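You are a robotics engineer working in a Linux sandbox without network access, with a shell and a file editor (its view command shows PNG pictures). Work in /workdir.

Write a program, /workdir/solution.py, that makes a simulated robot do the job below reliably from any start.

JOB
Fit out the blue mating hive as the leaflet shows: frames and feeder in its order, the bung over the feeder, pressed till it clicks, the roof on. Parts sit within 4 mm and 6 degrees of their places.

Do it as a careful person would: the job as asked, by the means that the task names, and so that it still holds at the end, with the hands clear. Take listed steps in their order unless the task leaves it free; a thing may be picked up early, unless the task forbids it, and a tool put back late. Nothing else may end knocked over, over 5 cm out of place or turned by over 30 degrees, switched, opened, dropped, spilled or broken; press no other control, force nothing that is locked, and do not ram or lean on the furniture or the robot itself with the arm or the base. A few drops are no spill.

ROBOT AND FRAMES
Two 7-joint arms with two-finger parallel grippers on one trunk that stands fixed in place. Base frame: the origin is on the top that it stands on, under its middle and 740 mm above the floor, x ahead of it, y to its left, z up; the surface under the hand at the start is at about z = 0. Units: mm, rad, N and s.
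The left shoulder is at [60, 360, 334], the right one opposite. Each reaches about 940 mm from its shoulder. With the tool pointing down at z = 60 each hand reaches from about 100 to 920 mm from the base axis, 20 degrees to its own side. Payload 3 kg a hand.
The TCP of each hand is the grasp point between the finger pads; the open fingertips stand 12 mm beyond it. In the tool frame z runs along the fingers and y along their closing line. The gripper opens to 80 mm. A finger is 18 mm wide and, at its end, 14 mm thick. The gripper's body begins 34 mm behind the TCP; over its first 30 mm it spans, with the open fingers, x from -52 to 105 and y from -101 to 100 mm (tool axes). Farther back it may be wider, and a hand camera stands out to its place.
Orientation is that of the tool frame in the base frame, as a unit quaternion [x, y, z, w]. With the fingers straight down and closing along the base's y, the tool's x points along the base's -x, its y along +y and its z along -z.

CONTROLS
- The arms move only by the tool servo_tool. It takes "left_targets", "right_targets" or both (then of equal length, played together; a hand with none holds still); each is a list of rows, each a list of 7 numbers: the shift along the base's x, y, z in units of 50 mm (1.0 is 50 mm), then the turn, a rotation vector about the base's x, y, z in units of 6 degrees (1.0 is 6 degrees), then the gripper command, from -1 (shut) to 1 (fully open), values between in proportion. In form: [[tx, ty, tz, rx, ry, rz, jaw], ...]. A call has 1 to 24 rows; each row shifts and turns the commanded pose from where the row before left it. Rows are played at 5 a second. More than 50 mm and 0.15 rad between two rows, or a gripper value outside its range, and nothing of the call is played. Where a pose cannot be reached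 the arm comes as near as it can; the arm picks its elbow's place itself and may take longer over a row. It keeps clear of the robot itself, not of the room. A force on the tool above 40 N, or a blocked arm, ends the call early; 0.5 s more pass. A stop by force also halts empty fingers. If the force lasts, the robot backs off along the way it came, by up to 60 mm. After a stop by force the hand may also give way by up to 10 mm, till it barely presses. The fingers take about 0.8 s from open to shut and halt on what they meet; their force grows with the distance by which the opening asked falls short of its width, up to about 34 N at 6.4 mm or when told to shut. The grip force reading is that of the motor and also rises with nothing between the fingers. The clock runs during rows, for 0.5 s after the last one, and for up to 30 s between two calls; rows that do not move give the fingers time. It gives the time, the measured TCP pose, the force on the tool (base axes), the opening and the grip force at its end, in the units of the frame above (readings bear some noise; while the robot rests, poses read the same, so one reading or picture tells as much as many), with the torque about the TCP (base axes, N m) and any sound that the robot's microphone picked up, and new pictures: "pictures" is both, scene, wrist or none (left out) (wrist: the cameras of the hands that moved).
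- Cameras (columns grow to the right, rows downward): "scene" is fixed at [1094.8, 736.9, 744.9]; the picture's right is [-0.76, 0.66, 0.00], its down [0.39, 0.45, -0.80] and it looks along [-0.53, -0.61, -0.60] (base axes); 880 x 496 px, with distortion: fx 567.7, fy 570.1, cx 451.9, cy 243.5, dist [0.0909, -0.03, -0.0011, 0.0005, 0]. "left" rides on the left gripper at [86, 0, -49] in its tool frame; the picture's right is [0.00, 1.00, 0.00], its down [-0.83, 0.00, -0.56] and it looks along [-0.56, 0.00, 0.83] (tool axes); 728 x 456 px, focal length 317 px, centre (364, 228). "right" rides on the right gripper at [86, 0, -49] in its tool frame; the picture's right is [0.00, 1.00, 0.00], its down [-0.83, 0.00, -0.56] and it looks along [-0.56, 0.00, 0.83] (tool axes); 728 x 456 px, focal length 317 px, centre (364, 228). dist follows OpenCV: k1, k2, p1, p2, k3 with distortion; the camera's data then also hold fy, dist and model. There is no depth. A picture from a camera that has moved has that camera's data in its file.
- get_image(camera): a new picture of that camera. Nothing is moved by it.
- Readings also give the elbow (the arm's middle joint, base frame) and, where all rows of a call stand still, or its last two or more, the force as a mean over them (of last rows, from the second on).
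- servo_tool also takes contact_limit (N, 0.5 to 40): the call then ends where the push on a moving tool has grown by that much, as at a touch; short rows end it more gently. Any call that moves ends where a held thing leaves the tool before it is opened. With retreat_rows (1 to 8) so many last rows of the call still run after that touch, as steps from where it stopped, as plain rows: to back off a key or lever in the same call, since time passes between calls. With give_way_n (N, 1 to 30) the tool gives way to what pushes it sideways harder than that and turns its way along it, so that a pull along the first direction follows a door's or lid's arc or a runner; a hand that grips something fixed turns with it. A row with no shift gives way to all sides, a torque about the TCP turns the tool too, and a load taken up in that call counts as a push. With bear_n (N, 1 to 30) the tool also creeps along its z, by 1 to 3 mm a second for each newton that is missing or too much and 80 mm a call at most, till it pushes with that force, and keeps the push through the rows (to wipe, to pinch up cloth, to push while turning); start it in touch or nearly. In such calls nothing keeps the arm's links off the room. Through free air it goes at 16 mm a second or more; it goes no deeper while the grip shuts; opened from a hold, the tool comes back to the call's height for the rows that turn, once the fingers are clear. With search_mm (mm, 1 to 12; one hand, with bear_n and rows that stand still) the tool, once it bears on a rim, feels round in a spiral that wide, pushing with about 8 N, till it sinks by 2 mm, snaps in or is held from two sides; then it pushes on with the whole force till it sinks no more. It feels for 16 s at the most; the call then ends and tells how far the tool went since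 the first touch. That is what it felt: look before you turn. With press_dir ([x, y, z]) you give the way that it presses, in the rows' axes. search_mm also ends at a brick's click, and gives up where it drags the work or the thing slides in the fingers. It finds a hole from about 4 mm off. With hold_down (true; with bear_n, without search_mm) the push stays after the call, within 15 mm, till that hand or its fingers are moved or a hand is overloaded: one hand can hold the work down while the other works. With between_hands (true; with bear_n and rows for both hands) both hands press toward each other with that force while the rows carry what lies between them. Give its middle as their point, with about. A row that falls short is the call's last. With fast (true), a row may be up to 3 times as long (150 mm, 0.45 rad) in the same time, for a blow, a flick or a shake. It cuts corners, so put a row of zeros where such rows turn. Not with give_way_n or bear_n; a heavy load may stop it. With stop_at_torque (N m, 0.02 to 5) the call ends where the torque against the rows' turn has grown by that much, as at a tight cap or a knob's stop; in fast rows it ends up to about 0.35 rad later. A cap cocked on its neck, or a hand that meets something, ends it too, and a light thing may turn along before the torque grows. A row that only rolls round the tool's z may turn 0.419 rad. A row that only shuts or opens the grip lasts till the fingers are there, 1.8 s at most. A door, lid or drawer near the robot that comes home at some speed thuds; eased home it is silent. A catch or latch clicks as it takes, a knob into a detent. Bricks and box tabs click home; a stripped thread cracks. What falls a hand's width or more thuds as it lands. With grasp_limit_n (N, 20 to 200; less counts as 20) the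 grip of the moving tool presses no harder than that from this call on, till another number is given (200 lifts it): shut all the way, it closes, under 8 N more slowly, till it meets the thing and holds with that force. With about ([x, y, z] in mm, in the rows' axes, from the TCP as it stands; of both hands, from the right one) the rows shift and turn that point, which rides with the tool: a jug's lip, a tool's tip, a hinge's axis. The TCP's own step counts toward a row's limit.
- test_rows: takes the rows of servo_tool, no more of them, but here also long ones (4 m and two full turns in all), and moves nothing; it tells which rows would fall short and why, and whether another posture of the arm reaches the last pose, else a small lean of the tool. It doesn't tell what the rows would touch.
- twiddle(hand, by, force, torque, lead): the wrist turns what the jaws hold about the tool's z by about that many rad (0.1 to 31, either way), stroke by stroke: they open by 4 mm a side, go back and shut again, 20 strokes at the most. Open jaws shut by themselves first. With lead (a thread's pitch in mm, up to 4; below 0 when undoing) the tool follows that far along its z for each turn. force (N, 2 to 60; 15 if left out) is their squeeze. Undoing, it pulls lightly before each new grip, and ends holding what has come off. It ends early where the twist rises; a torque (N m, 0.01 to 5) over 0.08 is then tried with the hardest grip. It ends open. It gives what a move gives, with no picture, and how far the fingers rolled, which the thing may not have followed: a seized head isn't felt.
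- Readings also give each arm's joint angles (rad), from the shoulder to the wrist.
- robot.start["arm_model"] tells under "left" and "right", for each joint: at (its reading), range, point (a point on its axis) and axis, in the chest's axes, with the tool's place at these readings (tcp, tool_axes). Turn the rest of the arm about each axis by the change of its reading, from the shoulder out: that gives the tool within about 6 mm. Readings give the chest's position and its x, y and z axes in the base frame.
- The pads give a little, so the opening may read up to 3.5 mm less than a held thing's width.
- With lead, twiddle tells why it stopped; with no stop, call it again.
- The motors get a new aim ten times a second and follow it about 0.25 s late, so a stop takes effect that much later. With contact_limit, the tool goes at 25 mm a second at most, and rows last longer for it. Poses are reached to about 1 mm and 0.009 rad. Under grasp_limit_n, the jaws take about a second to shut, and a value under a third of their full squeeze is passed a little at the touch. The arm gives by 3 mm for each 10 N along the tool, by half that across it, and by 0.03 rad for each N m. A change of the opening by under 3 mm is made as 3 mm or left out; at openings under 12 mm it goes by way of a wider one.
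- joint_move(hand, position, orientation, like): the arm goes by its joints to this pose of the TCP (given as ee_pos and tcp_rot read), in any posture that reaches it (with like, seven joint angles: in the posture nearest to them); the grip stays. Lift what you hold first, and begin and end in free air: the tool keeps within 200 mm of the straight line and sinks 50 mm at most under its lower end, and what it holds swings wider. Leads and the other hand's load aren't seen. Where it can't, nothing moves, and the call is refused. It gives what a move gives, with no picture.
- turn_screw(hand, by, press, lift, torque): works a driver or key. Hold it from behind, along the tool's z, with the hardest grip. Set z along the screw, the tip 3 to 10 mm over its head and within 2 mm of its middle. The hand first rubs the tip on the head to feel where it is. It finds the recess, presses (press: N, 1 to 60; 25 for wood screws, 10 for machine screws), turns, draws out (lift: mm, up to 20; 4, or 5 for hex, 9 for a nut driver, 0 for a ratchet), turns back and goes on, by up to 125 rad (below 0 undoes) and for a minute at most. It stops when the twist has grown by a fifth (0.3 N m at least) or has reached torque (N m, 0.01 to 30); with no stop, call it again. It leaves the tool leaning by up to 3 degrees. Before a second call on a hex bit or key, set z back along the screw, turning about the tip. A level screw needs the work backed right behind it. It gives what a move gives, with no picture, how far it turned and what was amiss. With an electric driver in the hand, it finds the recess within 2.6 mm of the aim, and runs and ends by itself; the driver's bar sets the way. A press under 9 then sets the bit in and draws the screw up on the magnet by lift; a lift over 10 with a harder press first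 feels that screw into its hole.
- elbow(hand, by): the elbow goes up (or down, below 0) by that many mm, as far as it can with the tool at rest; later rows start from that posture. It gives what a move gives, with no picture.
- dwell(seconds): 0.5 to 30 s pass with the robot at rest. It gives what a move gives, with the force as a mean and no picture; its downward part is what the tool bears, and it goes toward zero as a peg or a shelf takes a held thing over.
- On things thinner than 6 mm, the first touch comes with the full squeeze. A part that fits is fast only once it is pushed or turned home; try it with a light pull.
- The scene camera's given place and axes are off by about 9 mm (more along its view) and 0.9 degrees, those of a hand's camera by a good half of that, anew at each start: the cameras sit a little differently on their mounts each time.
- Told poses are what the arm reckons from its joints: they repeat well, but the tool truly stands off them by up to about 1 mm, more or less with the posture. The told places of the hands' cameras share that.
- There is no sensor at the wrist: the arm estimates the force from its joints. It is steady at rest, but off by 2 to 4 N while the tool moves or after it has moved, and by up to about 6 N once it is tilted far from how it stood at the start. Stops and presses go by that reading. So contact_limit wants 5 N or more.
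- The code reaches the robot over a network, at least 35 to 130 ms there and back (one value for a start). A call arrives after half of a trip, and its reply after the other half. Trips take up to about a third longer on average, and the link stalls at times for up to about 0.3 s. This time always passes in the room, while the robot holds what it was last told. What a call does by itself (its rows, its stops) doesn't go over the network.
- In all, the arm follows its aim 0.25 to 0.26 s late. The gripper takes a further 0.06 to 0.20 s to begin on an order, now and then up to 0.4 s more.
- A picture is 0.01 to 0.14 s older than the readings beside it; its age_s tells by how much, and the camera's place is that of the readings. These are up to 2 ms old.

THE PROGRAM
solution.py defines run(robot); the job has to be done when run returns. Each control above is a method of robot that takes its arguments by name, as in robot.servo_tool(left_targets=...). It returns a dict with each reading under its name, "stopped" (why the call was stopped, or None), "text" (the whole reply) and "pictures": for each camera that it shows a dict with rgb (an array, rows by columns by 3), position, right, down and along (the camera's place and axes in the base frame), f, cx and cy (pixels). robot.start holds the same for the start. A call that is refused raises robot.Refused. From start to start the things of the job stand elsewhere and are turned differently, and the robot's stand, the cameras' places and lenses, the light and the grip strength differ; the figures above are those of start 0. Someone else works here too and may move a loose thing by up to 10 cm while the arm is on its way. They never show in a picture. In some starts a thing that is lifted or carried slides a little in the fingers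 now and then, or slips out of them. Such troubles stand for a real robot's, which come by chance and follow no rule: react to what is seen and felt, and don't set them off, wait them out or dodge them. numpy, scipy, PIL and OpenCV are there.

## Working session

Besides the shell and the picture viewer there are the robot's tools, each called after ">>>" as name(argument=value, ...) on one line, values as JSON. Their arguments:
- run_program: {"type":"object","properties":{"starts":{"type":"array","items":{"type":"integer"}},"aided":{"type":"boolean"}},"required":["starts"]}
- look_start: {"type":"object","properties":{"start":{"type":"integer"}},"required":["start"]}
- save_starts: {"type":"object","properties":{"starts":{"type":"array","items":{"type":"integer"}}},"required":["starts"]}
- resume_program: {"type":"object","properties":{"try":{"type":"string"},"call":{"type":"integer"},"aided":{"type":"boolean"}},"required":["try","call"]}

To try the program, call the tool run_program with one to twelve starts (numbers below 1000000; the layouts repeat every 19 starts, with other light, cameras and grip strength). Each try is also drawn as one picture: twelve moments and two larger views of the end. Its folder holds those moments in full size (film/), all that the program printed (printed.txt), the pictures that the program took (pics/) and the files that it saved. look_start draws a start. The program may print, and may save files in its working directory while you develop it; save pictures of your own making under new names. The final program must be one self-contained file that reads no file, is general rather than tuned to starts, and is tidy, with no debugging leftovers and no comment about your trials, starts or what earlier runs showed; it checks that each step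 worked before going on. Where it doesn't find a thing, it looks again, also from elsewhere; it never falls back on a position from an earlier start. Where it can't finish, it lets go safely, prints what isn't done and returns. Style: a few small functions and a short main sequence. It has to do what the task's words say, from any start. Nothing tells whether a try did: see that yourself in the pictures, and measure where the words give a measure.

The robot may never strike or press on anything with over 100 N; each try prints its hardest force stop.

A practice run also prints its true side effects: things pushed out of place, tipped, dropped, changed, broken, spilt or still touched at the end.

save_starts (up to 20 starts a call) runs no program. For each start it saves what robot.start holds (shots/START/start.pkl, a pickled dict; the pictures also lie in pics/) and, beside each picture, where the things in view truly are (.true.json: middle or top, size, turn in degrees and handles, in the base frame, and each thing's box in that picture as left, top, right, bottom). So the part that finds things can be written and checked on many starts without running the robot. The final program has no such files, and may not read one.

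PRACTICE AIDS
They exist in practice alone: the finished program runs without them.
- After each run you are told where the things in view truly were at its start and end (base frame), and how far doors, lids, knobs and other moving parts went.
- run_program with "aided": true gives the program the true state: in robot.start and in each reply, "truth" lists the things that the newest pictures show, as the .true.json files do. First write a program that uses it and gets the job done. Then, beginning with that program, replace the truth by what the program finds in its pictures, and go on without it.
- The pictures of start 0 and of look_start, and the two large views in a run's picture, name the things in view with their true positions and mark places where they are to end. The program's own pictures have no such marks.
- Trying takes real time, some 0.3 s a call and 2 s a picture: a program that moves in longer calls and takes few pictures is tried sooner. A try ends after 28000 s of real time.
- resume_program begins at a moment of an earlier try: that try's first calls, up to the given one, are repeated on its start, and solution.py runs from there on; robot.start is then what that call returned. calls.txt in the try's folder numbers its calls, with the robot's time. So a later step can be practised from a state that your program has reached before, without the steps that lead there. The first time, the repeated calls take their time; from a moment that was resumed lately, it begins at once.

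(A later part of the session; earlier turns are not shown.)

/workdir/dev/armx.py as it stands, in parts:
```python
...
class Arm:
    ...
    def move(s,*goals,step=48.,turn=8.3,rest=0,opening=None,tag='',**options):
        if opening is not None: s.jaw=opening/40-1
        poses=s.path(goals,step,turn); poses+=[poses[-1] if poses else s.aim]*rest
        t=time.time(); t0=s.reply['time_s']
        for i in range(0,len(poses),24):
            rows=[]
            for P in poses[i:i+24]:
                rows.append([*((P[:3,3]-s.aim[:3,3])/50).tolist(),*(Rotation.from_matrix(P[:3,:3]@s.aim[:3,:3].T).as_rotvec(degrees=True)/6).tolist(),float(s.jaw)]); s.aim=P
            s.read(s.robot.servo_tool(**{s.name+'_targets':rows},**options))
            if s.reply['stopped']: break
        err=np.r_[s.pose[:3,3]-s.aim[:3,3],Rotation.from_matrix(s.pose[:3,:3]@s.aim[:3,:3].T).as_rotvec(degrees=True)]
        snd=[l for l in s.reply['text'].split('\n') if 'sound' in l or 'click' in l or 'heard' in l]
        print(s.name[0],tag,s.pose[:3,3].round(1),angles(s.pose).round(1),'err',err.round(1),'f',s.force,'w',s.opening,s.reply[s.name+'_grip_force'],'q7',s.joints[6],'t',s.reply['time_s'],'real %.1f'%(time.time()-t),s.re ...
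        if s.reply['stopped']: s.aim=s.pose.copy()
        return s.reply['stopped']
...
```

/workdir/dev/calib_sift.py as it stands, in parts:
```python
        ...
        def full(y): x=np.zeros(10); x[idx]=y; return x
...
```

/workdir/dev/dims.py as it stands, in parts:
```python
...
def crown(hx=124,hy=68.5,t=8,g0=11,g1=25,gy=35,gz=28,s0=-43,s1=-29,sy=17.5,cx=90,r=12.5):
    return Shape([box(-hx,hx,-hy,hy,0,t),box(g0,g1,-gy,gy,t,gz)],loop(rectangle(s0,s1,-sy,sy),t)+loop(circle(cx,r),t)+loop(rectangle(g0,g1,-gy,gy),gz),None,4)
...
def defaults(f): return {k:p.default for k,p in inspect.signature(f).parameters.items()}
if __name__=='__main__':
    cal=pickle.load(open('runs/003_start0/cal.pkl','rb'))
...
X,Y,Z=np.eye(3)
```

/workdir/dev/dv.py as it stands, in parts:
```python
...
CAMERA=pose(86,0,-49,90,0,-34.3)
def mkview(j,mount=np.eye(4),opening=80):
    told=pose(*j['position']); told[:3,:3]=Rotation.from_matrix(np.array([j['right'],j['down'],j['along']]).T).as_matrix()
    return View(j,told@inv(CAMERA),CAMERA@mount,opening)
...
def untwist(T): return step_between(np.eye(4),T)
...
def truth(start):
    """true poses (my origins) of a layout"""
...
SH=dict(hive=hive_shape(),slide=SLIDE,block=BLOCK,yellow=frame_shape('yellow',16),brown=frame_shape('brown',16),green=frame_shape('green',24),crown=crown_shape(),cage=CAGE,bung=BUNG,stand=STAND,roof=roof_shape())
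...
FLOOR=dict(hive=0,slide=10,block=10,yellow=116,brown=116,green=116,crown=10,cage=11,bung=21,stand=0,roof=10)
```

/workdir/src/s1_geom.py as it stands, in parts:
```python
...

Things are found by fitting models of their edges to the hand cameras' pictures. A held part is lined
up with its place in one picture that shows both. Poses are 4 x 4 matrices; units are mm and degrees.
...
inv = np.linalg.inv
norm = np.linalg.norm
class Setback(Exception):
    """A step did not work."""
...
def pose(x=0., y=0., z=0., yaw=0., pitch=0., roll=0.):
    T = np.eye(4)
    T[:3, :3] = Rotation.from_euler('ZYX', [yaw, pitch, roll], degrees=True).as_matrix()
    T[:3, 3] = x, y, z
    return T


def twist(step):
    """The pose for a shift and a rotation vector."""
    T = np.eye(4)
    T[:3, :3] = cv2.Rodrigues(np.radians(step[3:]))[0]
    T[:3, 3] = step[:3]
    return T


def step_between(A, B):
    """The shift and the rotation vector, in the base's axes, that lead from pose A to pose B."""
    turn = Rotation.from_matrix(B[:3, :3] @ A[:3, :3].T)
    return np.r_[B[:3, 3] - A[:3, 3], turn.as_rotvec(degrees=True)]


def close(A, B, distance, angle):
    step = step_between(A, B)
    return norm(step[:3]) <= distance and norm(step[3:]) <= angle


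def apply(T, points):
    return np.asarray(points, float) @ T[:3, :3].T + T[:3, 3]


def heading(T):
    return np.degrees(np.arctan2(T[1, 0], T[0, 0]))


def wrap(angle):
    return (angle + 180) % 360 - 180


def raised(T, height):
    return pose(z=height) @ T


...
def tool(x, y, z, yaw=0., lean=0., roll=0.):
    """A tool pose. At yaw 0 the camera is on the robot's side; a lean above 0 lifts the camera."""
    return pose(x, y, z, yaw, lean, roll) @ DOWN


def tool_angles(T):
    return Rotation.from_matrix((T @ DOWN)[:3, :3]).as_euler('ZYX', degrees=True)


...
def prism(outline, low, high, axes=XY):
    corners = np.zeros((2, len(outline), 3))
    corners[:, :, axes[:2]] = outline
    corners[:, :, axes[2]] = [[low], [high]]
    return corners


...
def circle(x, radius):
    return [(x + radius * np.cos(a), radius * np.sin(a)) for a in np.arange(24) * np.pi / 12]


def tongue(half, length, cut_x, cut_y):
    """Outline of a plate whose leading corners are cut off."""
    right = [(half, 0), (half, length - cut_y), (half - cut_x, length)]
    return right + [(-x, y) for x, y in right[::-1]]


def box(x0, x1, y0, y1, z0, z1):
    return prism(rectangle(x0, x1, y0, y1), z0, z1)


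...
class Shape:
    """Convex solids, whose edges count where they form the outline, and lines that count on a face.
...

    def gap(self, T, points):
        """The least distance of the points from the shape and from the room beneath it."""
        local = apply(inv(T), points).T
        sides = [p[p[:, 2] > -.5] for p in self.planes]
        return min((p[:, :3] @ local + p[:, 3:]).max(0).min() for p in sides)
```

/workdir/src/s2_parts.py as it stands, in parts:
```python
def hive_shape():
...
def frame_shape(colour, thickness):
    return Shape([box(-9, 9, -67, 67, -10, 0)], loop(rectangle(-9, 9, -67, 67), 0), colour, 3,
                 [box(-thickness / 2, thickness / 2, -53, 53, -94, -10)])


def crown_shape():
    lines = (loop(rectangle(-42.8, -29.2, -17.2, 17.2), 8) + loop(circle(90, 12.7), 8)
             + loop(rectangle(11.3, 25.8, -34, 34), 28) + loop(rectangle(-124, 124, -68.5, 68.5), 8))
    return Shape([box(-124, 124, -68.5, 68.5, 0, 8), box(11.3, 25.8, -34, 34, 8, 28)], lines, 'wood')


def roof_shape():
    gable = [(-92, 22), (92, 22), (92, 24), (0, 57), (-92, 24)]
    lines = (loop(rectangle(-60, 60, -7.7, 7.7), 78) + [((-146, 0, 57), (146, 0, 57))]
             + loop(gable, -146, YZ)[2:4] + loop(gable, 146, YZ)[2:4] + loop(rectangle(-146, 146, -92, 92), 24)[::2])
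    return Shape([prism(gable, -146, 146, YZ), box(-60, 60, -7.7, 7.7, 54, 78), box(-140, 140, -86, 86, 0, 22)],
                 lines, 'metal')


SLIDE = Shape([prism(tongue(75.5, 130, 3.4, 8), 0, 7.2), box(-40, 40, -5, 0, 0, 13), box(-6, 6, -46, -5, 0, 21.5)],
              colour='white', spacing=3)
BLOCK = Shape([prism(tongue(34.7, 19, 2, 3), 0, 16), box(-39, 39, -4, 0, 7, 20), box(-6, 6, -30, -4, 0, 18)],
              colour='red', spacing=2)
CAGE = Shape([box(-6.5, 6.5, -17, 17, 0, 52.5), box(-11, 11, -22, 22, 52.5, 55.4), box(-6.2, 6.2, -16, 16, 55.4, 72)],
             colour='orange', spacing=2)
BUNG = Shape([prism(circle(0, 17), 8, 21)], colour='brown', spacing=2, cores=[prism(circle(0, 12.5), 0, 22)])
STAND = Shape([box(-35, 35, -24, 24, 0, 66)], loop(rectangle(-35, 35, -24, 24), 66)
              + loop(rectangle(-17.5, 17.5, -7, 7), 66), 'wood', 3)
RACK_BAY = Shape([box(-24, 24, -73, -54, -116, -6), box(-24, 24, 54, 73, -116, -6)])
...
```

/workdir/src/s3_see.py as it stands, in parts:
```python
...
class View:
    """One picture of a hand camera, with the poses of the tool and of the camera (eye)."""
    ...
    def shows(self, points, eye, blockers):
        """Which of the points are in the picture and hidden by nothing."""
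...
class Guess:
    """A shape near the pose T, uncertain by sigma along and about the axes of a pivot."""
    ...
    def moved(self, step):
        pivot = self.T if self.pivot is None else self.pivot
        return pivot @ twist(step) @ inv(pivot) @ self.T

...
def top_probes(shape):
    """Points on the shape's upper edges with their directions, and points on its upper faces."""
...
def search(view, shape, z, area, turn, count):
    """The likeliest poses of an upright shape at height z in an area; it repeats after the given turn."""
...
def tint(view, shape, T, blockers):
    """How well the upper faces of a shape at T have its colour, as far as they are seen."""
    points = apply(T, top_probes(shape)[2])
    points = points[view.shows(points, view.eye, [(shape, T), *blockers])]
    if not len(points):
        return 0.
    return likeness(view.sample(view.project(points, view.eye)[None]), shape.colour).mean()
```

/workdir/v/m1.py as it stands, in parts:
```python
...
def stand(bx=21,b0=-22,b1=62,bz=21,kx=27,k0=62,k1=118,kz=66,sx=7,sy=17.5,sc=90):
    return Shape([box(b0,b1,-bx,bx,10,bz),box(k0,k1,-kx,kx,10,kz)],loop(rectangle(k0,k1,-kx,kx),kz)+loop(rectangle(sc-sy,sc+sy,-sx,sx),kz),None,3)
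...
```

View /workdir/v/s.png

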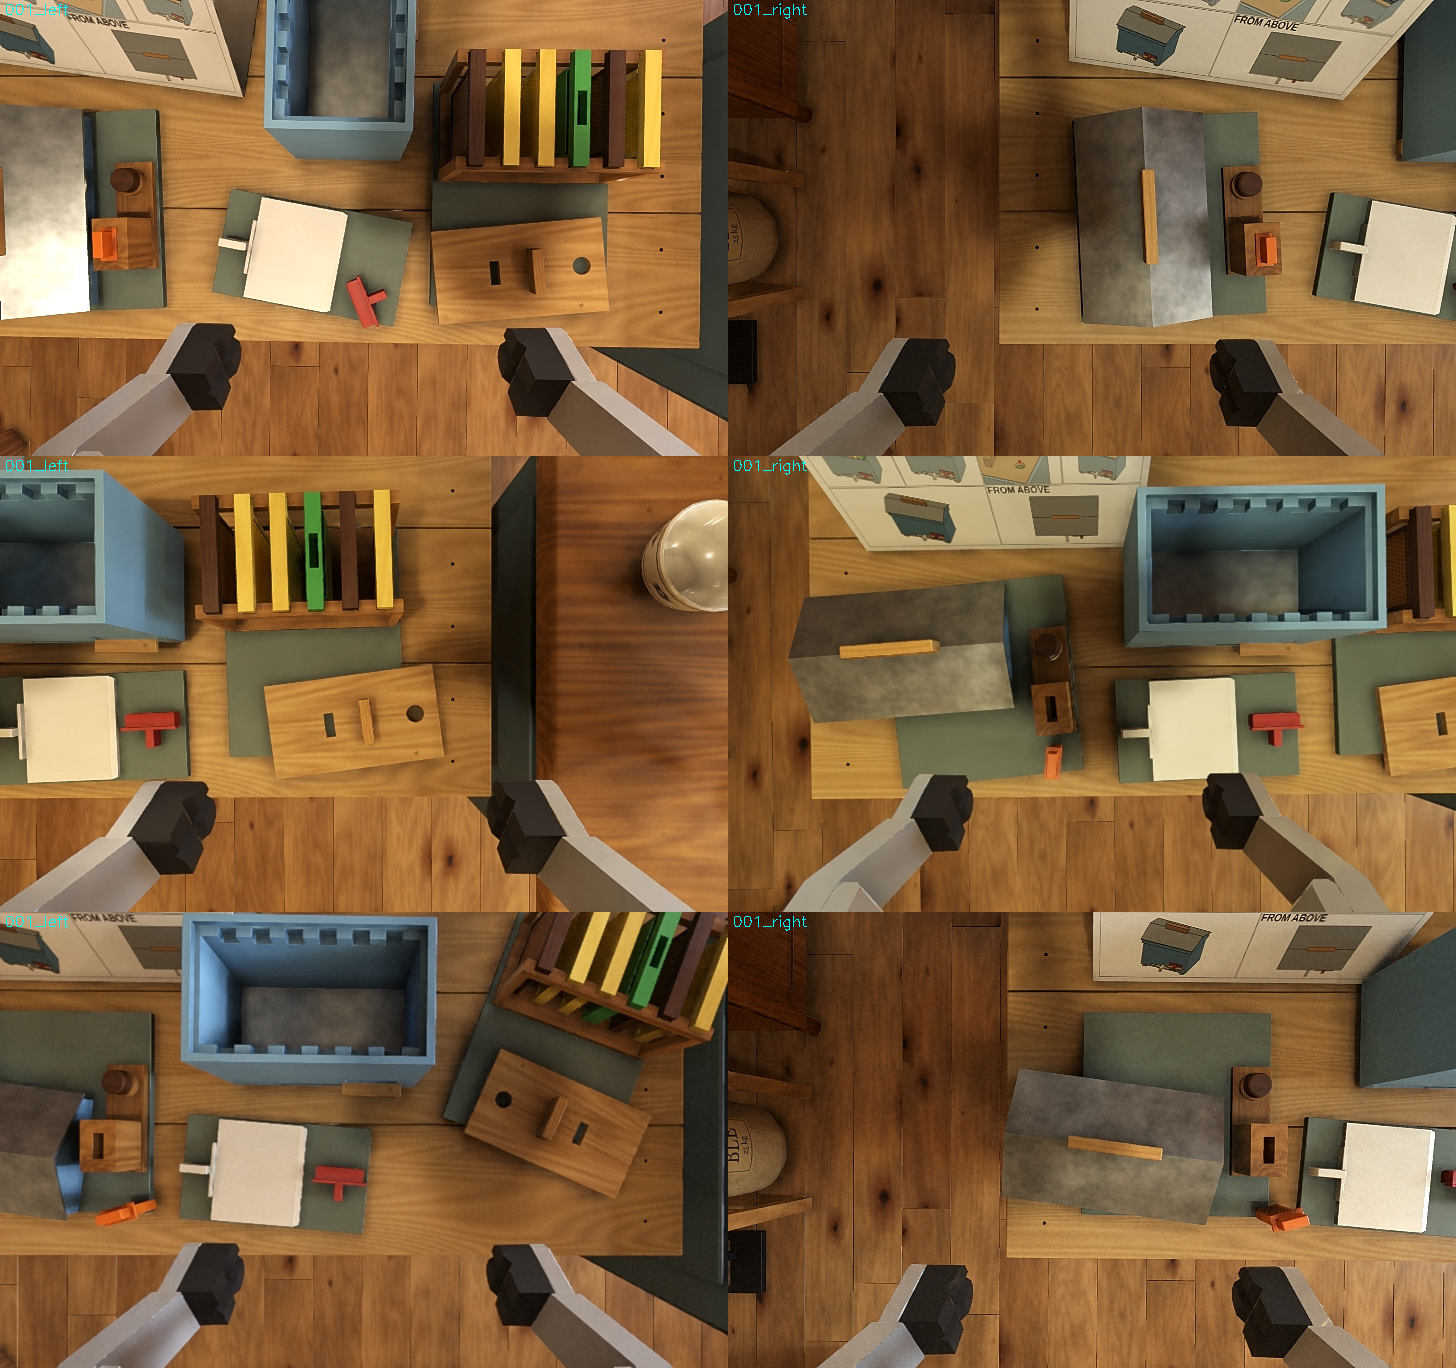

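```bash
cd /workdir; python3 - <<'E'
s=open('src/s1_geom.py').read()
a=s.index('    def gap(')
s=s[:a]+'''    def gap(self, T, points):
        """The least distance, up to 30, of the points from the shape and from the room beneath it."""
        local = apply(inv(T), points)
        near = (local < self.corners.max(0) + 30).all(1) & (local[:, :2] > self.corners.min(0)[:2] - 30).all(1)
        sides = [p[p[:, 2] > -.5] for p in self.planes]
        return min((p[:, :3] @ local[near].T + p[:, 3:]).max(0).min(initial=30) for p in sides)
'''
open('src/s1_geom.py','w').write(s)
s=open('src/s2_parts.py').read()
s+='''HAND = Shape([box(-32, 32, -101, 101, -105, -34), box(-11, 11, -101, 101, -105, -34), box(-52, -30, -18, 18, -80, -42),
              box(70, 105, -15, 15, -85, -48), box(30, 70, -15, 15, -85, -60), box(-55, 55, -55, 55, -230, -105)],
             spacing=9)
FINGERTIP = Shape([box(-9, 9, 0, 14, -3, 12), box(-12, 12, 0, 29, -34, -22)], spacing=6)


# ---------------------------------------------------------------- things

@dataclass(eq=False)
class Thing:
    """Something on the table. Its pose T follows its parent, which is an arm, another thing or none."""
    name: str
    shape: Shape
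    floor: float            # the height of its origin when it stands on its mat
    turn: int               # the turn after which it looks the same
    local = None
    parent = None

    @property
    def T(self):
        return self.local if self.parent is None else self.parent.T @ self.local

    def put(self, T, parent=None):
        self.parent, self.local = parent, T if parent is None else inv(parent.T) @ T


@dataclass(eq=False)
class Part(Thing):
    """A thing that is taken by a handle and fitted into its host."""
    tips: tuple             # where the fingertips go
    width: float            # of the handle
    opening: float          # of the fingers on their way to the handle
    host: Thing = None
    seat: np.ndarray = None
    depth: float = 0        # how far it goes into the host
    stops: tuple = ()       # distances from the seat at which it is lined up
    way: tuple = (0, 0, 1)  # the way out of the host
    yaws: tuple = (90, -90)
    lean: float = None      # the only lean at which a hand can bring it to its seat
    short: float = 0        # the last of its way, which the fingertips push

    def hold(self, yaw, lean):
        """The pose of the tool on the handle, in the part's axes."""
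        length = 12 * np.cos(np.radians(lean)) + 9 * abs(np.sin(np.radians(lean)))
        return raised(tool(*self.tips, yaw, lean), length)

    def holds(self):
        return list(product(self.yaws, (0, 15, -15)))

    def seats(self):
        return [self.seat @ pose(yaw=yaw) for yaw in range(0, 360, max(self.turn, 60))]

    def outside(self, seat, distance):
        """Its pose at a distance before a seat."""
        return self.host.T @ pose(*np.multiply(self.way, distance)) @ seat


class Kit:
    """The hive and its parts, as the leaflet shows them."""

    def __init__(self):
        hive = self.hive = Part('hive body', hive_shape(), 0, 180, (0, 68, 116), 20, 50, yaws=(0, 180))
        self.slide = Part('floor slide', SLIDE, 10, 360, (0, -35, 2.5), 12, 32, hive, pose(0, -78, 21.3),
                          130, (162, 139, 115), (0, -1, 0), lean=-20, short=5)
        self.block = Part('entrance block', BLOCK, 10, 360, (0, -21, 2.5), 12, 32, hive, pose(70.2, -78, 44.8),
                          19, (48, 27), (0, -1, 0), lean=-28, short=9)
        self.frames = [Part('frame feeder' if colour == 'green' else f'{colour} frame',
                            frame_shape(colour, 24 if colour == 'green' else 16), 116, 180, (0, 0, -9), 18, 27,
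                            hive, pose(36 * k - 90, 0, 148), 11, (125, 28))
                       for k, colour in enumerate(('yellow', 'brown', 'brown', 'yellow', 'yellow', 'green'))]
        self.crown = Part('crown board', crown_shape(), 10, 360, (18.5, 0, 11), 14.5, 36, hive, pose(z=149),
                          8, (100, 20))
        self.cage = Part('queen cage', CAGE, 11, 180, (0, 0, 58), 12.4, 32, self.crown, pose(-36, 0, -44.5),
                         52.5, (90, 62))
        self.bung = Part('bung', BUNG, 21, 1, (0, 0, 10.5), 34, 52, self.crown, pose(90), 8, (50, 20),
                         yaws=range(0, 360, 30))
        self.roof = Part('roof', roof_shape(), 10, 180, (0, 0, 60), 15.5, 36, hive, pose(z=139), 18, (60,),
                         yaws=(0, 180))
        self.parts = [self.slide, self.block, *self.frames, self.crown, self.cage, self.bung, self.roof]
        self.stand = Thing('stand', STAND, 0, 180)
        self.things = [hive, *self.parts, self.stand]

    def placed(self, *but):
        """Shape and pose of all things whose place is known."""
        return [(t.shape, t.T) for t in self.things if t.local is not None and t not in but]

    def room(self, points, *but):
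        """How far the points keep from all things."""
        return min([30] + [shape.gap(T, points) for shape, T in self.placed(*but)])
'''
open('src/s2_parts.py','w').write(s)
E
cat > src/s4_arm.py <<'E'


# ---------------------------------------------------------------- moving

class Arm:
    """One arm with its camera. All moves start from T, the pose that it last read."""

    def __init__(self, robot, name):
        self.robot, self.name, self.side = robot, name, 1 if name == 'left' else -1
        self.shoulder = np.array([60, 360 * self.side, 334])
        self.jaw, self.load = 1., None
        self.read(robot.start)
        picture = robot.start['pictures'][name]
        eye = pose(*picture['position'])
        eye[:3, :3] = Rotation.from_matrix(np.transpose([picture[k] for k in ('right', 'down', 'along')])).as_matrix()
        self.mount = inv(self.T) @ eye

    def read(self, reply):
        self.reply, self.opening = reply, reply[f'{self.name}_gripper_width']
        self.T = pose(*reply[f'{self.name}_ee_pos'])
        self.T[:3, :3] = Rotation.from_quat(reply[f'{self.name}_tcp_rot']).as_matrix()

    def look(self):
        picture = self.robot.get_image(camera=self.name)['pictures'][self.name]
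        return View(picture, self.T, self.mount, self.opening)

    def bearing(self, point):
        return np.degrees(np.arctan2(point[1] - self.shoulder[1], point[0] - self.shoulder[0]))

    def easy_yaw(self, point):
        """The yaw that puts the last joint in the middle of its range."""
        return self.bearing(point) - 45 * self.side

    def ease(self, T):
        """How far a pose lies within the arm's reach (mm) and the wrist's range (degrees)."""
        x, y, z = apply(inv(T), self.shoulder)
        span = np.hypot(np.hypot(x, y) - 88, z + 207)
        return min(708 - span, span - 185, 152 - abs(wrap(tool_angles(T)[0] - self.easy_yaw(T[:3, 3]))))

    def aimed(self, target, distance, yaw, lean):
        """The pose from which the camera looks at a point."""
        T = tool(0, 0, 0, yaw, lean)
        T[:3, 3] = target - apply(T @ self.mount, [0, 0, distance])
        return T

    def line(self, start, goal, step, turn=8.):
        """Poses from start to goal; large turns go the way that the wrist can follow."""
        first, last = tool_angles(start), tool_angles(goal)
        change = wrap(last[0] - first[0])
        if abs(change) > 15:
            now = self.bearing(self.T[:3, 3]) + self.side * np.degrees(self.reply[f'{self.name}_joint angles'][6])
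            easy = self.easy_yaw(goal[:3, 3])
            change = easy + wrap(last[0] - easy) - now - wrap(first[0] - now)
        begin = np.r_[start[:3, 3], first]
        way = np.r_[goal[:3, 3] - start[:3, 3], change, last[1:] - first[1:]]
        count = int(max(norm(way[:3]) / step, abs(way[3:]).sum() / turn)) + 1
        return [tool(*(begin + way * k / count)) for k in range(1, count + 1)]

    def play(self, poses, **options):
        """Goes through the poses; tells whether nothing stopped it."""
        rows = [[*(step_between(A, B) / np.repeat((50, 6), 3)).tolist(), self.jaw]
                for A, B in zip([self.T, *poses], poses)]
        for k in range(0, len(rows), 24):
            self.read(self.robot.servo_tool(**{f'{self.name}_targets': rows[k:k + 24]}, **options))
            if self.load and self.opening < self.load.width - 4:
                part, self.load = self.load, None
                part.put(part.T)
                raise Setback(f'the {part.name} slipped out')
            if self.reply['stopped']:
                return False
        return True

    def follow(self, poses, **options):
        if not self.play([*poses, poses[-1]], **options) or not close(self.T, poses[-1], 10, 5):
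            raise Setback(f'the {self.name} arm was held up')

    def move(self, goal, step=30):
        self.follow(self.line(self.T, goal, step))

    def feel(self, goal, step, force=9):
        """Moves in short steps till the goal or a touch; tells how far it is from the goal."""
        self.play(self.line(self.T, goal, step), contact_limit=force)
        return norm(goal[:3, 3] - self.T[:3, 3])

    def set_opening(self, opening):
        self.jaw = opening / 40 - 1

    def fingers(self, opening):
        self.set_opening(opening)
        self.play([self.T])

    def travel(self, goal, kit):
        """Goes up, across at the least height that clears all things, and down."""
        load = [apply(self.load.local, np.r_[self.load.shape.points, self.load.shape.corners])] if self.load else []
        points = np.vstack([HAND.points, finger_points(self.opening), *load])
        step, turn = (45, 8) if self.load else (70, 14)
        sweep = [self.T, *self.line(self.T, goal, step, turn)]
        for height in range(20, 500, 15):
            over = [raised(T, max(0, height - T[2, 3])) for T in sweep]
            swept = np.vstack([apply(T, points) for T in over])
            if swept[:, 2].min() > 22 and kit.room(swept, self.load) > 16:
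                break
        self.follow([*self.line(self.T, over[0], step), *over, over[-1], *self.line(over[-1], goal, 35)],
                    fast=not self.load)


def finger_points(opening):
    return np.vstack([apply(pose(yaw=turn) @ pose(y=opening / 2), FINGERTIP.points) for turn in (0, 180)])
E
cat > src/s5_job.py <<'E'


# ---------------------------------------------------------------- finding things

LOOSE = (5, 5, 2, 1, 1, 5)            # spreads of a pose: of a thing that was roughly seen,
STANDING = (8, 8, .2, .05, .05, 3)    # of the hive on the table,
KNOWN = (1.5, 1.5, .6, .12, .12, .6)  # of a thing that was seen from near by,
HELD = (1.5, .1, 1, .15, 1, .12)      # and of a part between the fingers, in the tool's axes


class Bench:
    """Both arms and the kit. One arm works at a time; the other waits at its side."""

    def __init__(self, robot):
        self.arms = [Arm(robot, 'left'), Arm(robot, 'right')]
        self.kit = Kit()

    def park(self, arm):
        home = tool(320, 600 * arm.side, 430, arm.easy_yaw((320, 600 * arm.side)))
        if not close(arm.T, home, 30, 30):
            arm.travel(home, self.kit)

    def use(self, arm):
        self.park(self.arms[arm is self.arms[0]])
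        return arm

    def nearest(self, point):
        return min(self.arms, key=lambda arm: norm(arm.shoulder - point))


def rate(kit, view, thing, T, sigma=LOOSE, reaches=(5, 3, 2)):
    """Fits a thing near the pose T; gives a mark from 0 to 1 and the fitted pose."""
    blockers = kit.placed(thing)
    guess = Guess(thing.shape, T, sigma)
    fit([view], [guess], blockers, reaches=reaches)
    shown = view.shows(apply(guess.T, top_probes(thing.shape)[0]), view.eye, blockers).mean()
    taken = any(norm(other[:3, 3] - guess.T[:3, 3]) < 8 and shape.colour == thing.shape.colour
                for shape, other in blockers)
    colour = tint(view, thing.shape, guess.T, blockers)
    return guess.support * (.6 + .4 * colour) * min(1, .5 + .6 * shown) * (not taken), guess.T


def candidates(kit, view, thing):
    """Poses at which a thing may be in this view."""
    x, y = view.eye[:2, 3]
    area = (180, 760), (y - 560, y + 560)
    found = search(view, thing.shape, thing.floor, area, thing.turn, 5)
    if thing is kit.bung and kit.stand.local is not None:
        found += [kit.stand.T @ pose(side * 90, 0, thing.floor) for side in (-1, 1)]
    if thing in kit.frames[:-1] and kit.frames[-1].local is not None and kit.frames[-1].parent is None:
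        found = [kit.frames[-1].T @ pose(40 * k) for k in range(-5, 6)]
    return found


def spot(kit, views, thing):
    """Looks for a thing in these views; tells whether it was found."""
    marks = [rate(kit, view, thing, T) for view in views for T in candidates(kit, view, thing)]
    mark, T = max(marks, key=lambda m: m[0], default=(0, None))
    if mark > .62:
        thing.put(T)
    return mark > .62


def look_down(bench, arm, x, y, distance):
    """A view of a place on the table from above."""
    poses = [arm.aimed((x, y, 0), distance, yaw, lean) for lean in (30, 15, 0) for yaw in (0, -60 * arm.side)]
    arm.set_opening(80)
    bench.use(arm).travel(max(poses, key=lambda T: min(arm.ease(T), 15)), bench.kit)
    return arm.look()


def find(bench, thing, views=()):
    """Finds a thing in the given views, or from over its last place, or from other places."""
    places = [] if thing.local is None else [(*thing.T[:2, 3], 340)]
    places += [(x, y, 450) for x in (540, 380) for y in (150, 520, -250)]
    if spot(bench.kit, views, thing):
        return
    for x, y, distance in places:
        if spot(bench.kit, [look_down(bench, bench.nearest((x, y, 0)), x, y, distance)], thing):
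            return
    raise Setback(f'the {thing.name} is not to be seen')


def calibrate(bench, arm, overview):
    """Measures how the camera truly sits on the hand, from views of the hive from several sides."""
    hive, views = bench.kit.hive, []
    middle = apply(hive.T, [0, 0, 100])
    for turn, wish in ((90, 0), (0, 25), (-90, -5)):
        poses = [arm.aimed(middle, 320, arm.easy_yaw(middle) + turn * arm.side, lean)
                 for lean in sorted(range(-25, 45, 5), key=lambda lean: abs(lean - wish))]
        bench.use(arm).travel(max(poses, key=lambda T: min(arm.ease(T), 25)), bench.kit)
        views.append(arm.look())
    trials = []
    for turn, depth in product((0, 180), (0, -14, 14)):
        for view in (*views, overview):
            view.eye = view.tool @ arm.mount @ pose(z=depth)
        guess = Guess(hive.shape, hive.T @ pose(yaw=turn), STANDING)
        shift = fit([*views, overview], [guess], slack=(8, .6), reaches=(16, 10, 6, 4, 3, 2))
        trials.append((2 * guess.found - guess.sought, guess, arm.mount @ pose(z=depth) @ shift))
    _, guess, arm.mount = max(trials, key=lambda trial: trial[0])
    if guess.support < .7:
        raise Setback(f'the {arm.name} camera could not be calibrated')
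    hive.put(guess.T)
    overview.eye = overview.tool @ arm.mount


def survey(bench):
    """Calibrates both cameras and finds all things."""
    kit = bench.kit
    views = []
    for arm, y in zip(bench.arms[::-1], (-230, 340)):
        arm.travel(arm.aimed((510, y, 0), 540, 0, 30), kit)
        views.append(arm.look())
    find(bench, kit.hive, views)
    for arm, view in zip(bench.arms[::-1], views):
        calibrate(bench, arm, view)
    for thing in (kit.stand, kit.frames[-1], *kit.parts):
        if thing.local is None:
            find(bench, thing, views)
    for frame in kit.frames:
        kit.things.append(Thing('rack', RACK_BAY, 0, 180))
        kit.things[-1].put(frame.T)


# ---------------------------------------------------------------- taking and fitting

def hand_room(kit, part, T):
    """How much room the hand has at this pose; the fingers need less than its body."""
    body, tips = apply(T, HAND.points), apply(T, finger_points(part.opening))
    return min(kit.room(body, part), kit.room(tips, part) + 8, body[:, 2].min() - 10)


def plan(bench, part, holds, goals):
    """The best arm, hold and goal for taking a part to one of the goals, each a list of poses; or None."""
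    best, choice = -np.inf, None
    for yaw, lean in holds:
        hold = part.hold(yaw, lean)
        start = part.T @ hold
        start_room = hand_room(bench.kit, part, start)
        for k, goal in enumerate(goals if start_room > 4 else []):
            room = min(start_room, *(hand_room(bench.kit, part, T @ hold) for T in goal))
            for arm in bench.arms:
                ease = min(arm.ease(T) for T in (start, raised(start, 60), *(T @ hold for T in goal)))
                turning = abs(wrap(heading(goal[0]) - heading(part.T)))
                mark = 2 * min(room, 20) + min(ease, 30) - abs(lean) / 3 - turning / 40 + 5 * (arm.side > 0)
                if room > 4 and ease > 0 and mark > best:
                    best, choice = mark, (arm, hold, k)
    return choice


def take(bench, part, arm, hold):
    """Looks at the part from close by and takes it; tells False where it has been moved."""
    kit = bench.kit
    arm.set_opening(part.opening)
    bench.use(arm).travel(raised(part.T @ hold, 60), kit)
    view, expected = arm.look(), part.T
    mark, T = max((rate(kit, view, part, expected, LOOSE, reaches) for reaches in ((8, 5, 3, 2), (20, 12, 8, 5, 3, 2))),
                  key=lambda m: m[0])
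    if mark < .5:
        find(bench, part, [view])
    else:
        part.put(T)
    if mark < .5 or not close(expected, part.T, 12, 8):
        return False
    if part.turn == 1:
        part.put(pose(*T[:3, 3], heading(expected)))
    grasp = part.T @ hold
    arm.move(raised(grasp, 35))
    if arm.feel(grasp, 5) > 3:
        arm.move(raised(arm.T, 50))
        raise Setback(f'something is in the way of the {part.name}')
    arm.fingers(0)
    if abs(arm.opening - part.width + .5) > 2:
        let_go(arm, part)
        raise Setback(f'the fingers missed the {part.name}')
    arm.load = part
    part.put(arm.T @ centred(inv(arm.T) @ part.T, hold), arm)
    return True


def centred(grip, hold):
    """The part's pose in the tool's axes once the fingers have shut and squared it."""
    x, _, z, _, tilt, _ = step_between(np.eye(4), grip @ hold)
    return pose(x, 0, z, pitch=tilt) @ inv(hold)


def let_go(arm, part):
    """Opens the fingers and lifts the hand off the part."""
    if arm.load:
        arm.load = None
        part.put(part.T)
    arm.fingers(min(part.opening, part.width + 5 if part.opening < 30 else 80))
    arm.move(raised(arm.T, 60) @ pose(z=-10))


def set_down(bench, arm, part, goal):
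    """Stands the held part at a pose, or lower if it meets nothing there."""
    target = goal @ inv(part.local)
    arm.travel(raised(target, 25), bench.kit)
    arm.feel(raised(target, -1), 2.5, 7)
    let_go(arm, part)


def shift(bench, part, goals):
    """Stands a part at one of these poses."""
    for _ in range(4):
        choice = plan(bench, part, part.holds(), [[T] for T in goals])
        if not choice:
            break
        arm, hold, k = choice
        if take(bench, part, arm, hold):
            return set_down(bench, arm, part, goals[k])
    raise Setback(f'the {part.name} cannot be taken')


def line_up(kit, arm, part):
    """Measures the held part and its host in one picture."""
    view = arm.look()
    held, host = Guess(part.shape, part.T, HELD, arm.T), Guess(part.host.shape, part.host.T, KNOWN)
    fit([view], [held, host], kit.placed(part, part.host), slack=(.5, .15), reaches=(12, 8, 5, 3, 2))
    part.put(held.T, arm)
    part.host.put(host.T, part.host.parent)


def insert(bench, arm, part, seat):
    """Brings the held part to its seat."""
    def target(distance):
        return part.outside(seat, distance) @ inv(part.local)

    arm.travel(target(part.stops[0]), bench.kit)
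    line_up(bench.kit, arm, part)
    for distance in part.stops[1:]:
        if distance > part.depth:
            arm.move(target(distance), 20)
        else:
            arm.move(target(part.depth + 3))
            arm.feel(target(distance), 2)
        line_up(bench.kit, arm, part)
    if part.stops[-1] > part.depth:
        arm.move(target(part.depth + 3))
        arm.feel(target(max(part.depth - 6, part.short)), 1.5)
    left = arm.feel(target(part.short - 1), 4 if part.depth > 30 else 2)
    if left > 3 and part.lean is None:
        arm.play([arm.T], bear_n=12, search_mm=4, press_dir=[0, 0, -1])


def push_home(arm, part, seat):
    """Pushes the end of a part's handle with the shut fingertips."""
    end = part.shape.corners[:, 1].min()
    touch = raised(tool(0, end - 12, 2.5, 90, part.lean), 15)
    arm.fingers(part.opening)
    arm.move(part.outside(seat, part.short + 8) @ touch)
    arm.fingers(0)
    arm.feel(part.outside(seat, -1) @ touch, 2, 12)
    arm.move(part.outside(seat, 10) @ touch)
    arm.move(raised(arm.T, 60))


def seated(kit, arm, part, seat):
    """Looks whether the part sits in its seat, and notes where it is."""
    view = arm.look()
    guesses = []
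    for distance in (0, min(part.depth, 12)):
        own, host = Guess(part.shape, part.outside(seat, distance), LOOSE), Guess(part.host.shape, part.host.T, KNOWN)
        fit([view], [own, host], kit.placed(part, part.host))
        guesses.append((own, host))
    own, host = max(guesses, key=lambda pair: pair[0].support)
    part.host.put(host.T, part.host.parent)
    good = own.support > .5 and close(own.T, part.outside(seat, 0), 2.5, 3)
    part.put(*((part.outside(seat, 0), part.host) if good else (own.T, None)))
    return good


def clear_front(bench):
    """Makes room for the slide: the hive's front turned outward, the block on the crown board."""
    kit = bench.kit
    hive, block, slide = kit.hive, kit.block, kit.slide
    lane = np.mgrid[-85:86:10, -290:-100:10, 15:16].reshape(3, -1).T
    body = hive.shape.points[::4]

    def free(T):
        return min(kit.room(apply(T, lane), hive, block, slide), kit.room(apply(T, body), hive))

    if abs(wrap(heading(hive.T) - 90)) > 20 or kit.room(apply(hive.T, lane), hive, block, slide) < 0:
        places = [pose(395, hive.T[1, 3] + dy, 0, 90) for dy in sorted(range(-150, 151, 10), key=abs)]
        shift(bench, hive, [max(places, key=lambda T: min(free(T), 25))])
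        find(bench, hive)
    if block.shape.gap(block.T, apply(hive.T, lane)) < 5:
        shift(bench, block, [kit.crown.T @ pose(x, 0, 8) @ pose(yaw=90 - heading(kit.crown.T)) for x in (-85, 55)])


def install(bench, part):
    kit = bench.kit
    if part is kit.slide:
        clear_front(bench)
    seats = part.seats()
    goals = [[part.outside(seat, d) for d in (part.stops[0], part.short)] for seat in seats]
    choice = plan(bench, part, part.holds() if part.lean is None else [(90, part.lean)], goals)
    if not choice and part.lean is not None:
        spot_before = part.outside(part.seat, part.depth + (25 if part is kit.slide else 110))
        shift(bench, part, [raised(spot_before, part.floor - spot_before[2, 3])])
        return False
    if not choice:
        raise Setback(f'the {part.name} cannot be taken')
    arm, hold, k = choice
    if not take(bench, part, arm, hold):
        return False
    insert(bench, arm, part, seats[k])
    if part is kit.bung:
        arm.play([arm.T] * 5, bear_n=30)
    if part.short:
        arm.load = None
        part.put(part.T)
        push_home(arm, part, seats[k])
    else:
        let_go(arm, part)
    return seated(kit, arm, part, seats[k])


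def run(robot):
    bench = Bench(robot)
    try:
        survey(bench)
        for part in bench.kit.parts:
            for _ in range(5):
                if install(bench, part):
                    break
            else:
                raise Setback(f'the {part.name} is not in its place')
    except Setback as trouble:
        print('Not done:', trouble)
E
```

```text
(no output)
```

```bash
cd /workdir; cat > dev/mock.py <<'E'
# kinematic mock of the robot, for logic checks only
exec(open('/workdir/dev/dv.py').read())
cv2.setNumThreads(1)
BLUE,WOOD,DARK,WHITE=(110,145,165),(195,135,70),(25,22,20),(235,222,195)
def model(n):
    if n=='hive':
        S=[(b,BLUE) for b in [box(-134,134,-78,-69.3,12,157),box(-134,134,69.3,78,12,157),box(-134,-124.8,-78,78,12,157),box(124.8,134,-78,78,12,157)]]
        S+=[(b,(85,115,130)) for b in [box(-133,133,-77.9,-58,12,138),box(-133,133,58,77.9,12,138),box(-133,-118,-77,77,12,149),box(118,133,-77,77,12,149)]]
        S+=[(box(x+9.5,x+26.5 if x<90 else 120,*sorted((58.1*e,69*e)),130,149),(100,130,150)) for x in range(-126,91,36) for e in (-1,1)]
        return S+[(box(-130,130,-70,70,12.5,20),(90,80,70)),(box(-76.2,76.2,-78.05,-77,20.2,29.5),DARK),(box(34.6,105.8,-78.05,-77,44,61.6),DARK),(box(28.4,112,-95.5,-78,38,44),WOOD)]
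    if n=='slide': return [(b,WHITE) for b in [prism(tongue(75.5,130,3.4,8),0,7.2),box(-40,40,-5,0,0,13),box(-6,6,-46,-5,0,21.5)]]
    if n=='block': return [(b,(180,62,44)) for b in [prism(tongue(34.7,19,2,3),0,16),box(-39,39,-4,0,7,20),box(-6,6,-30,-4,0,18)]]
    if n in('yellow','brown','green'):
        c=dict(yellow=(235,195,80),brown=(90,56,38),green=(75,130,60))[n]; t=12 if n=='green' else 8
        return [(box(-9,9,-67,67,-10,0),c),(box(-t,t,-53,53,-94,-10),tuple(.6*np.array(c)))]
    if n=='crown': return [(box(-124,124,-68.5,68.5,0,8),WOOD),(box(11.3,25.8,-34,34,8,28),(170,112,58)),(box(-42.8,-29.2,-17.2,17.2,7,8.05),DARK),(prism(circle(90,12.7),7,8.05),DARK)]
    if n=='cage': return [(b,(225,105,35)) for b in [box(-6.5,6.5,-17,17,0,52.5),box(-11,11,-22,22,52.5,55.4),box(-6.2,6.2,-16,16,55.4,72)]]
    if n=='bung': return [(prism(circle(0,17),8,21.5),(85,52,33)),(prism(circle(0,12.5),0,8),(85,52,33))]
    if n=='stand': return [(box(-35,35,-24,24,0,66),(180,112,55)),(box(-120,40,-28,28,0,20),(150,95,48)),(box(-17.5,17.5,-7,7,65,66.05),DARK)]
    if n=='roof': return [(prism([(-92,22),(92,22),(92,24),(0,57),(-92,24)],-146,146,YZ),(135,118,92)),(box(-60,60,-7.7,7.7,54,78),WOOD),(box(-140,140,-86,86,0,22),BLUE)]
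    if n=='rack': return [(box(-142,102,55,71,-116,-10),(160,100,50)),(box(-142,102,-71,-55,-116,-10),(160,100,50))]
    if n=='mat': return [(box(-140,140,-80,80,0,10),(85,82,62))]
    if n=='finger': return [(box(-9,9,0,14,-3,12),(30,28,26)),(prism([(0,-3),(14,-3),(29,-30),(4,-30)],-11,11,YZ),(170,160,150))]
class Obj:
    def __init__(s,n,T):
        s.n,s.T,s.host=n,T,None; s.solids=[(b.reshape(-1,3),np.unique(ConvexHull(b.reshape(-1,3)).equations.round(6),axis=0),np.array(c,np.float32)) for b,c in model(n)]
    def depth(s,P):
        L=apply(inv(s.T),P).T; return max(-(p[:,:3]@L+p[:,3:]).max(0).min() for _,p,_ in s.solids)
U,Vv=np.meshgrid((np.arange(728)-363.5)/317,(np.arange(456)-227.5)/317); RAY=np.dstack([U,Vv,np.ones_like(U)]).astype(np.float32)
def render(objs,eye,rng):
    d=RAY@eye[2,:3].astype(np.float32); Z=np.where(d<-1e-3,-eye[2,3]/np.minimum(d,-1e-3),1e5).astype(np.float32); im=np.empty((456,728,3),np.float32); im[:]=(170,122,68)
    for o in objs:
        E=inv(o.T)@eye
        for c,p,col in o.solids:
            q=apply(inv(E),c)
            if (q[:,2]<5).all(): continue
            if (q[:,2]<5).any(): a,b=np.array([0,0]),np.array([728,456])
            else:
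                px=q[:,:2]/q[:,2:]*317+(363.5,227.5); a=np.maximum(px.min(0)-1,0).astype(int); b=np.minimum(px.max(0)+2,(728,456)).astype(int)
            if (b<=a).any(): continue
            sl=np.s_[a[1]:b[1],a[0]:b[0]]; R=RAY[sl]; n=(p[:,:3]@E[:3,:3]).astype(np.float32); off=(p[:,:3]@E[:3,3]+p[:,3]).astype(np.float32)
            ent=np.zeros(R.shape[:2],np.float32); lv=np.full(R.shape[:2],1e9,np.float32); face=np.zeros(R.shape[:2],np.int8)
            for k in range(len(p)):
                s=R[0,:,0]*n[k,0]+(R[:,0,1]*n[k,1]+n[k,2]+1e-9)[:,None]; t=-off[k]/s
                m=(s<0)&(t>ent); ent[m]=t[m]; face[m]=k; lv=np.where(s>0,np.minimum(lv,t),lv)
            m=(ent<lv)&(ent<Z[sl])&(ent>1); N=p[:,:3]@o.T[:3,:3].T; sh=(.68+.32*N@[.25,.35,.9]).astype(np.float32)
            Z[sl][m]=ent[m]; im[sl][m]=col*sh[face[m]][:,None]
    return (cv2.GaussianBlur(im,(0,0),.8)+rng.normal(0,1.5,im.shape).astype(np.float32)).clip(0,255).astype(np.uint8)
HANDLE=dict(hive=((0,68,135),20),slide=((0,-30,12),12),block=((0,-19,10),12),yellow=((0,0,-4),18),brown=((0,0,-4),18),green=((0,0,-4),18),crown=((18.5,0,20),14.5),cage=((0,0,65),12.4),bung=((0,0,16),34),roof=((0,0,68),15.5))
class Mock:
    class Refused(Exception): pass
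    def __init__(s,start,hook=None):
        s.rng=np.random.default_rng(start); d=pickle.load(open(f'/workdir/shots/{start%19}/start.pkl','rb')); s.t=0; s.calls=0; s.pics=0; s.hook=hook; s.notes=[]
        s.objs=[Obj(n,T) for n,T in truth(start)]; s.by={o.n:o for o in s.objs}
        s.objs+=[Obj('rack',s.by['green'].T.copy()),Obj('mat',pose(595,s.by['slide'].T[1,3]+90,0,90))]; s.fing=[Obj('finger',np.eye(4)) for _ in range(2)]
        s.A={}
        for h,side in (('left',1),('right',-1)):
            s.A[h]=dict(side=side,cmd=tool(*d[h+'_ee_pos']),T=tool(*d[h+'_ee_pos']),w=80.,load=None,yaw=0.,mount=CAMERA@twist(s.rng.normal(0,1,6)*[3,3,8,.35,.35,.35]))
        s.start=s.reply(None); s.start['pictures']={h:s.picture(h,False) for h in s.A}
    def note(s,*a):
        t=' '.join(map(str,a))
        if not s.notes or s.notes[-1]!=t: s.notes.append(t); print('   MOCK t=%.0f'%s.t,t)
    def picture(s,h,draw=True):
        a=s.A[h]; E=a['T']@CAMERA
        for f,turn in zip(s.fing,(0,180)): f.T=a['T']@pose(yaw=turn)@pose(y=a['w']/2)
        s.last=render(s.objs+s.fing,a['T']@a['mount'],s.rng) if draw else None
        return dict(rgb=s.last,position=E[:3,3],right=E[:3,0],down=E[:3,1],along=E[:3,2],f=317.,cx=364.,cy=228.)
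    def get_image(s,camera): s.t+=.1; s.pics+=1; return dict(pictures={camera:s.picture(camera)})
    def reply(s,stopped,text=''):
        r=dict(stopped=stopped,text=text,time_s=s.t)
        for h,a in s.A.items():
            b=np.degrees(np.arctan2(a['T'][1,3]-360*a['side'],a['T'][0,3]-60))
            r.update({h+'_ee_pos':a['T'][:3,3].round(1),h+'_tcp_rot':Rotation.from_matrix(a['T'][:3,:3]).as_quat().round(3),h+'_gripper_width':a['w']-(.5 if a['load'] else 0),h+'_force':[0,0,0],h+'_ft_torque':[0,0,0],h+'_grip_force':0,h+'_joint angles':[0]*6+[a['side']*np.radians(a['yaw']-b)]})
        return r
    def moveobj(s,o,T):
        D=T@inv(o.T); o.T=T
        for q in s.objs:
            if q.host is o: s.moveobj(q,D@q.T)
    def seats(s,o):
        H,C=s.by['hive'],s.by['crown']
        if o.n in('yellow','brown','green'): return H,[pose(x,0,148,y) for x in range(-90,91,36) for y in (0,180)]
        return dict(slide=(H,[pose(0,-78,21.3)]),block=(H,[pose(70.2,-78,44.8)]),crown=(H,[pose(z=149)]),cage=(C,[pose(-36,0,-44.5,y) for y in (0,180)]),bung=(C,[pose(90)]),roof=(H,[pose(z=139,yaw=y) for y in (0,180)]),hive=(H,[]))[o.n]
    def release(s,o):
        H,S=s.seats(o)
        for seat in S:
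            e=untwist(inv(H.T@seat)@o.T)
            if norm(e[:3])<13 and (norm(e[3:])<6 or o.n=='bung'):
                s.note('seat',o.n,seat[0,3],e.round(1)); o.host=H; o.T=H.T@seat@pose(y=min(0,e[1]) if o.n in('slide','block') else 0); return
        z=FLOOR[o.n] if o.n not in('yellow','brown','green','bung','cage') else o.T[2,3]
        if o.n=='block' and s.by['crown'].depth(apply(o.T,[[0,0,0]])*[1,1,0]+[0,0,14])>0: z=18
        s.note('down',o.n,o.T[:3,3].round(0),round(heading(o.T)),'drop %.1f'%(o.T[2,3]-z)); s.moveobj(o,pose(*o.T[:2,3],z,heading(o.T)))
    def servo_tool(s,left_targets=None,right_targets=None,fast=False,contact_limit=None,bear_n=None,search_mm=None,**kw):
        h='left' if left_targets else 'right'; a=s.A[h]; rows=left_targets or right_targets; s.calls+=1; s.t+=.6; assert len(rows)<=24; json.dumps(rows); stopped=None
        for r in rows:
            r=np.array(r); k=3 if fast else 1; assert norm(r[:3])<=k and norm(r[3:6])*6<=8.59*k and abs(r[6])<=1,r
            T=a['cmd'].copy(); T[:3,3]+=r[:3]*50; T[:3,:3]=twist(np.r_[0,0,0,r[3:6]*6])[:3,:3]@T[:3,:3]; a['cmd']=T
            s.t+=max(.2,norm(r[:3])*2 if contact_limit else 0); old=a['T']
            if norm(r[:6])>1e-6: a['T']=T@twist(s.rng.normal(0,1,6)*[.15,.15,.15,.05,.05,.05])
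            a['yaw']+=wrap(tool_angles(T)[0]-a['yaw']); sh=np.array([60,360*a['side'],334]); rel=a['side']*(a['yaw']-np.degrees(np.arctan2(T[1,3]-sh[1],T[0,3]-60)))
            x,y,z=apply(inv(T),sh); span=np.hypot(np.hypot(x,y)-88,z+207)
            if not -207<rel<117: s.note('!!wrist',h,round(rel,-1))
            if not 180<span<715: s.note('!!reach',h,round(span,-1))
            if norm(T[:3,3]-s.A['left' if h=='right' else 'right']['T'][:3,3])<330: s.note('!!arms near')
            if a['load']:
                o=a['load']; s.moveobj(o,a['T']@a['grip']); P=apply(o.T,SH[o.n].points); H,S=s.seats(o)
                for q in s.objs:
                    if q is not o and q.host is not o and q.depth(P)>2.5 and not any(norm(apply(inv(H.T@seat),o.T[:3,3])[[0,2] if o.n in('slide','block') else [0,1]])<3 for seat in S) and not(q.n=='stand' and o.n=='cage'): s.note('!!load hits',o.n,q.n)
            w=(r[6]+1)*40
            if abs(w-a['w'])>.5 and (w>a['w'] or not a['load']):
                if norm(r[:6])<1e-6: s.t+=.5
                if a['load']: o=a['load']; a['load']=None; s.release(o)
                elif w<a['w']:
                    for o in s.objs:
                        if o.n in HANDLE:
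                            c,wd=HANDLE[o.n]; p=apply(inv(a['T'])@o.T,c)
                            if abs(p[0])<15 and abs(p[1])<(a['w']-wd)/2+.1 and -6<p[2]<14 and w<wd:
                                G=inv(a['T'])@o.T; ax=G[:3,1 if o.n in('hive','roof') else 0]; ax=ax*np.sign(ax[1])
                                F=pose(*p)@(twist(np.r_[0,0,0,np.degrees(np.cross(ax,[0,1,0]))]) if o.n!='bung' else np.eye(4))@pose(*-p)
                                a['grip']=pose(y=-p[1])@F@G; a['load']=o; o.host=None; w=wd; s.note('grip',h,o.n,p.round(1),tool_angles(T).round(0)); break
                a['w']=w
            P=apply(a['T'],np.vstack([HAND.points,finger_points(a['w'])]))
            if P[:,2].min()<3: s.note('!!table')
            for q in s.objs:
                if q is not a['load'] and (dq:=q.depth(P))>0:
                    if q.n in('slide','block') and q.host and a['w']<1:
                        while q.depth(P)>0 and apply(inv(q.host.T),q.T[:3,3])[1]<-78: q.T=q.T@pose(y=.2)
                    elif dq>.7: s.note('!!hand hits',q.n)
            if s.hook and (stopped:=s.hook(s,a)): break
        return s.reply(stopped,'a click' if bear_n and bear_n>20 else '')
    def dwell(s,seconds): s.t+=seconds; return s.reply(None)
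if __name__=='__main__':
    for st in map(int,sys.argv[1:]):
        print('== start',st); m=Mock(st); t=time.time(); run(m)
        print('END',st,'sim %.0f calls %d pics %d real %.0f'%(m.t,m.calls,m.pics,time.time()-t),'seated',sum(o.host is not None for o in m.objs),'warn',sum('!!' in n for n in m.notes)); cv2.imwrite('/workdir/v/mock.png',m.last[...,::-1])
E
export OMP_NUM_THREADS=1; python3 dev/mock.py 1
```

```text
== start 1
   MOCK t=45 grip left block [ 1.8 -0.7  8. ] [-7.  0. -0.]
   MOCK t=50 !!load hits block crown
   MOCK t=51 down block [569. 439.  15.] 90 drop -3.0
   MOCK t=61 grip left slide [ 4.6 -0.8  5.8] [-96.  -0.  -0.]
   MOCK t=70 !!load hits slide mat
   MOCK t=71 down slide [616. 196.   6.] 92 drop -4.5
   MOCK t=81 grip left slide [-3.6 -1.   9.7] [-179.  -20.    0.]
   MOCK t=97 seat slide 0.0 [ 0.1 -4.2 -0.3  0.3  0.1 -0.1]
   MOCK t=113 grip left block [ 1.5 -0.4  7.8] [-0.  0. -0.]
   MOCK t=118 !!load hits block mat
   MOCK t=119 down block [590. 266.   6.] 92 drop -4.2
   MOCK t=127 grip left block [ 1.9 -0.5  8.1] [1. 0. 0.]
   MOCK t=132 !!load hits block mat
   MOCK t=133 down block [590. 266.   6.] 92 drop -4.2
   MOCK t=141 grip left block [ 2.  -0.4  8.1] [1. 0. 0.]
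   MOCK t=145 !!load hits block mat
   MOCK t=146 down block [590. 266.   6.] 92 drop -4.2
   MOCK t=154 grip left block [ 1.8 -0.1  7.9] [1. 0. 0.]
   MOCK t=159 !!load hits block mat
   MOCK t=160 down block [590. 266.   6.] 92 drop -4.1
   MOCK t=168 grip left block [ 1.8 -0.8  8.3] [ 1. -0. -0.]
   MOCK t=172 !!load hits block mat
   MOCK t=173 down block [589. 266.   6.] 92 drop -3.8
Not done: the entrance block is not in its place
END 1 sim 175 calls 84 pics 21 real 15 seated 1 warn 7/workdir/dev/mock.py:44: RuntimeWarning: divide by zero encountered in divide
  s=R[0,:,0]*n[k,0]+(R[:,0,1]*n[k,1]+n[k,2]+1e-9)[:,None]; t=-off[k]/s
```

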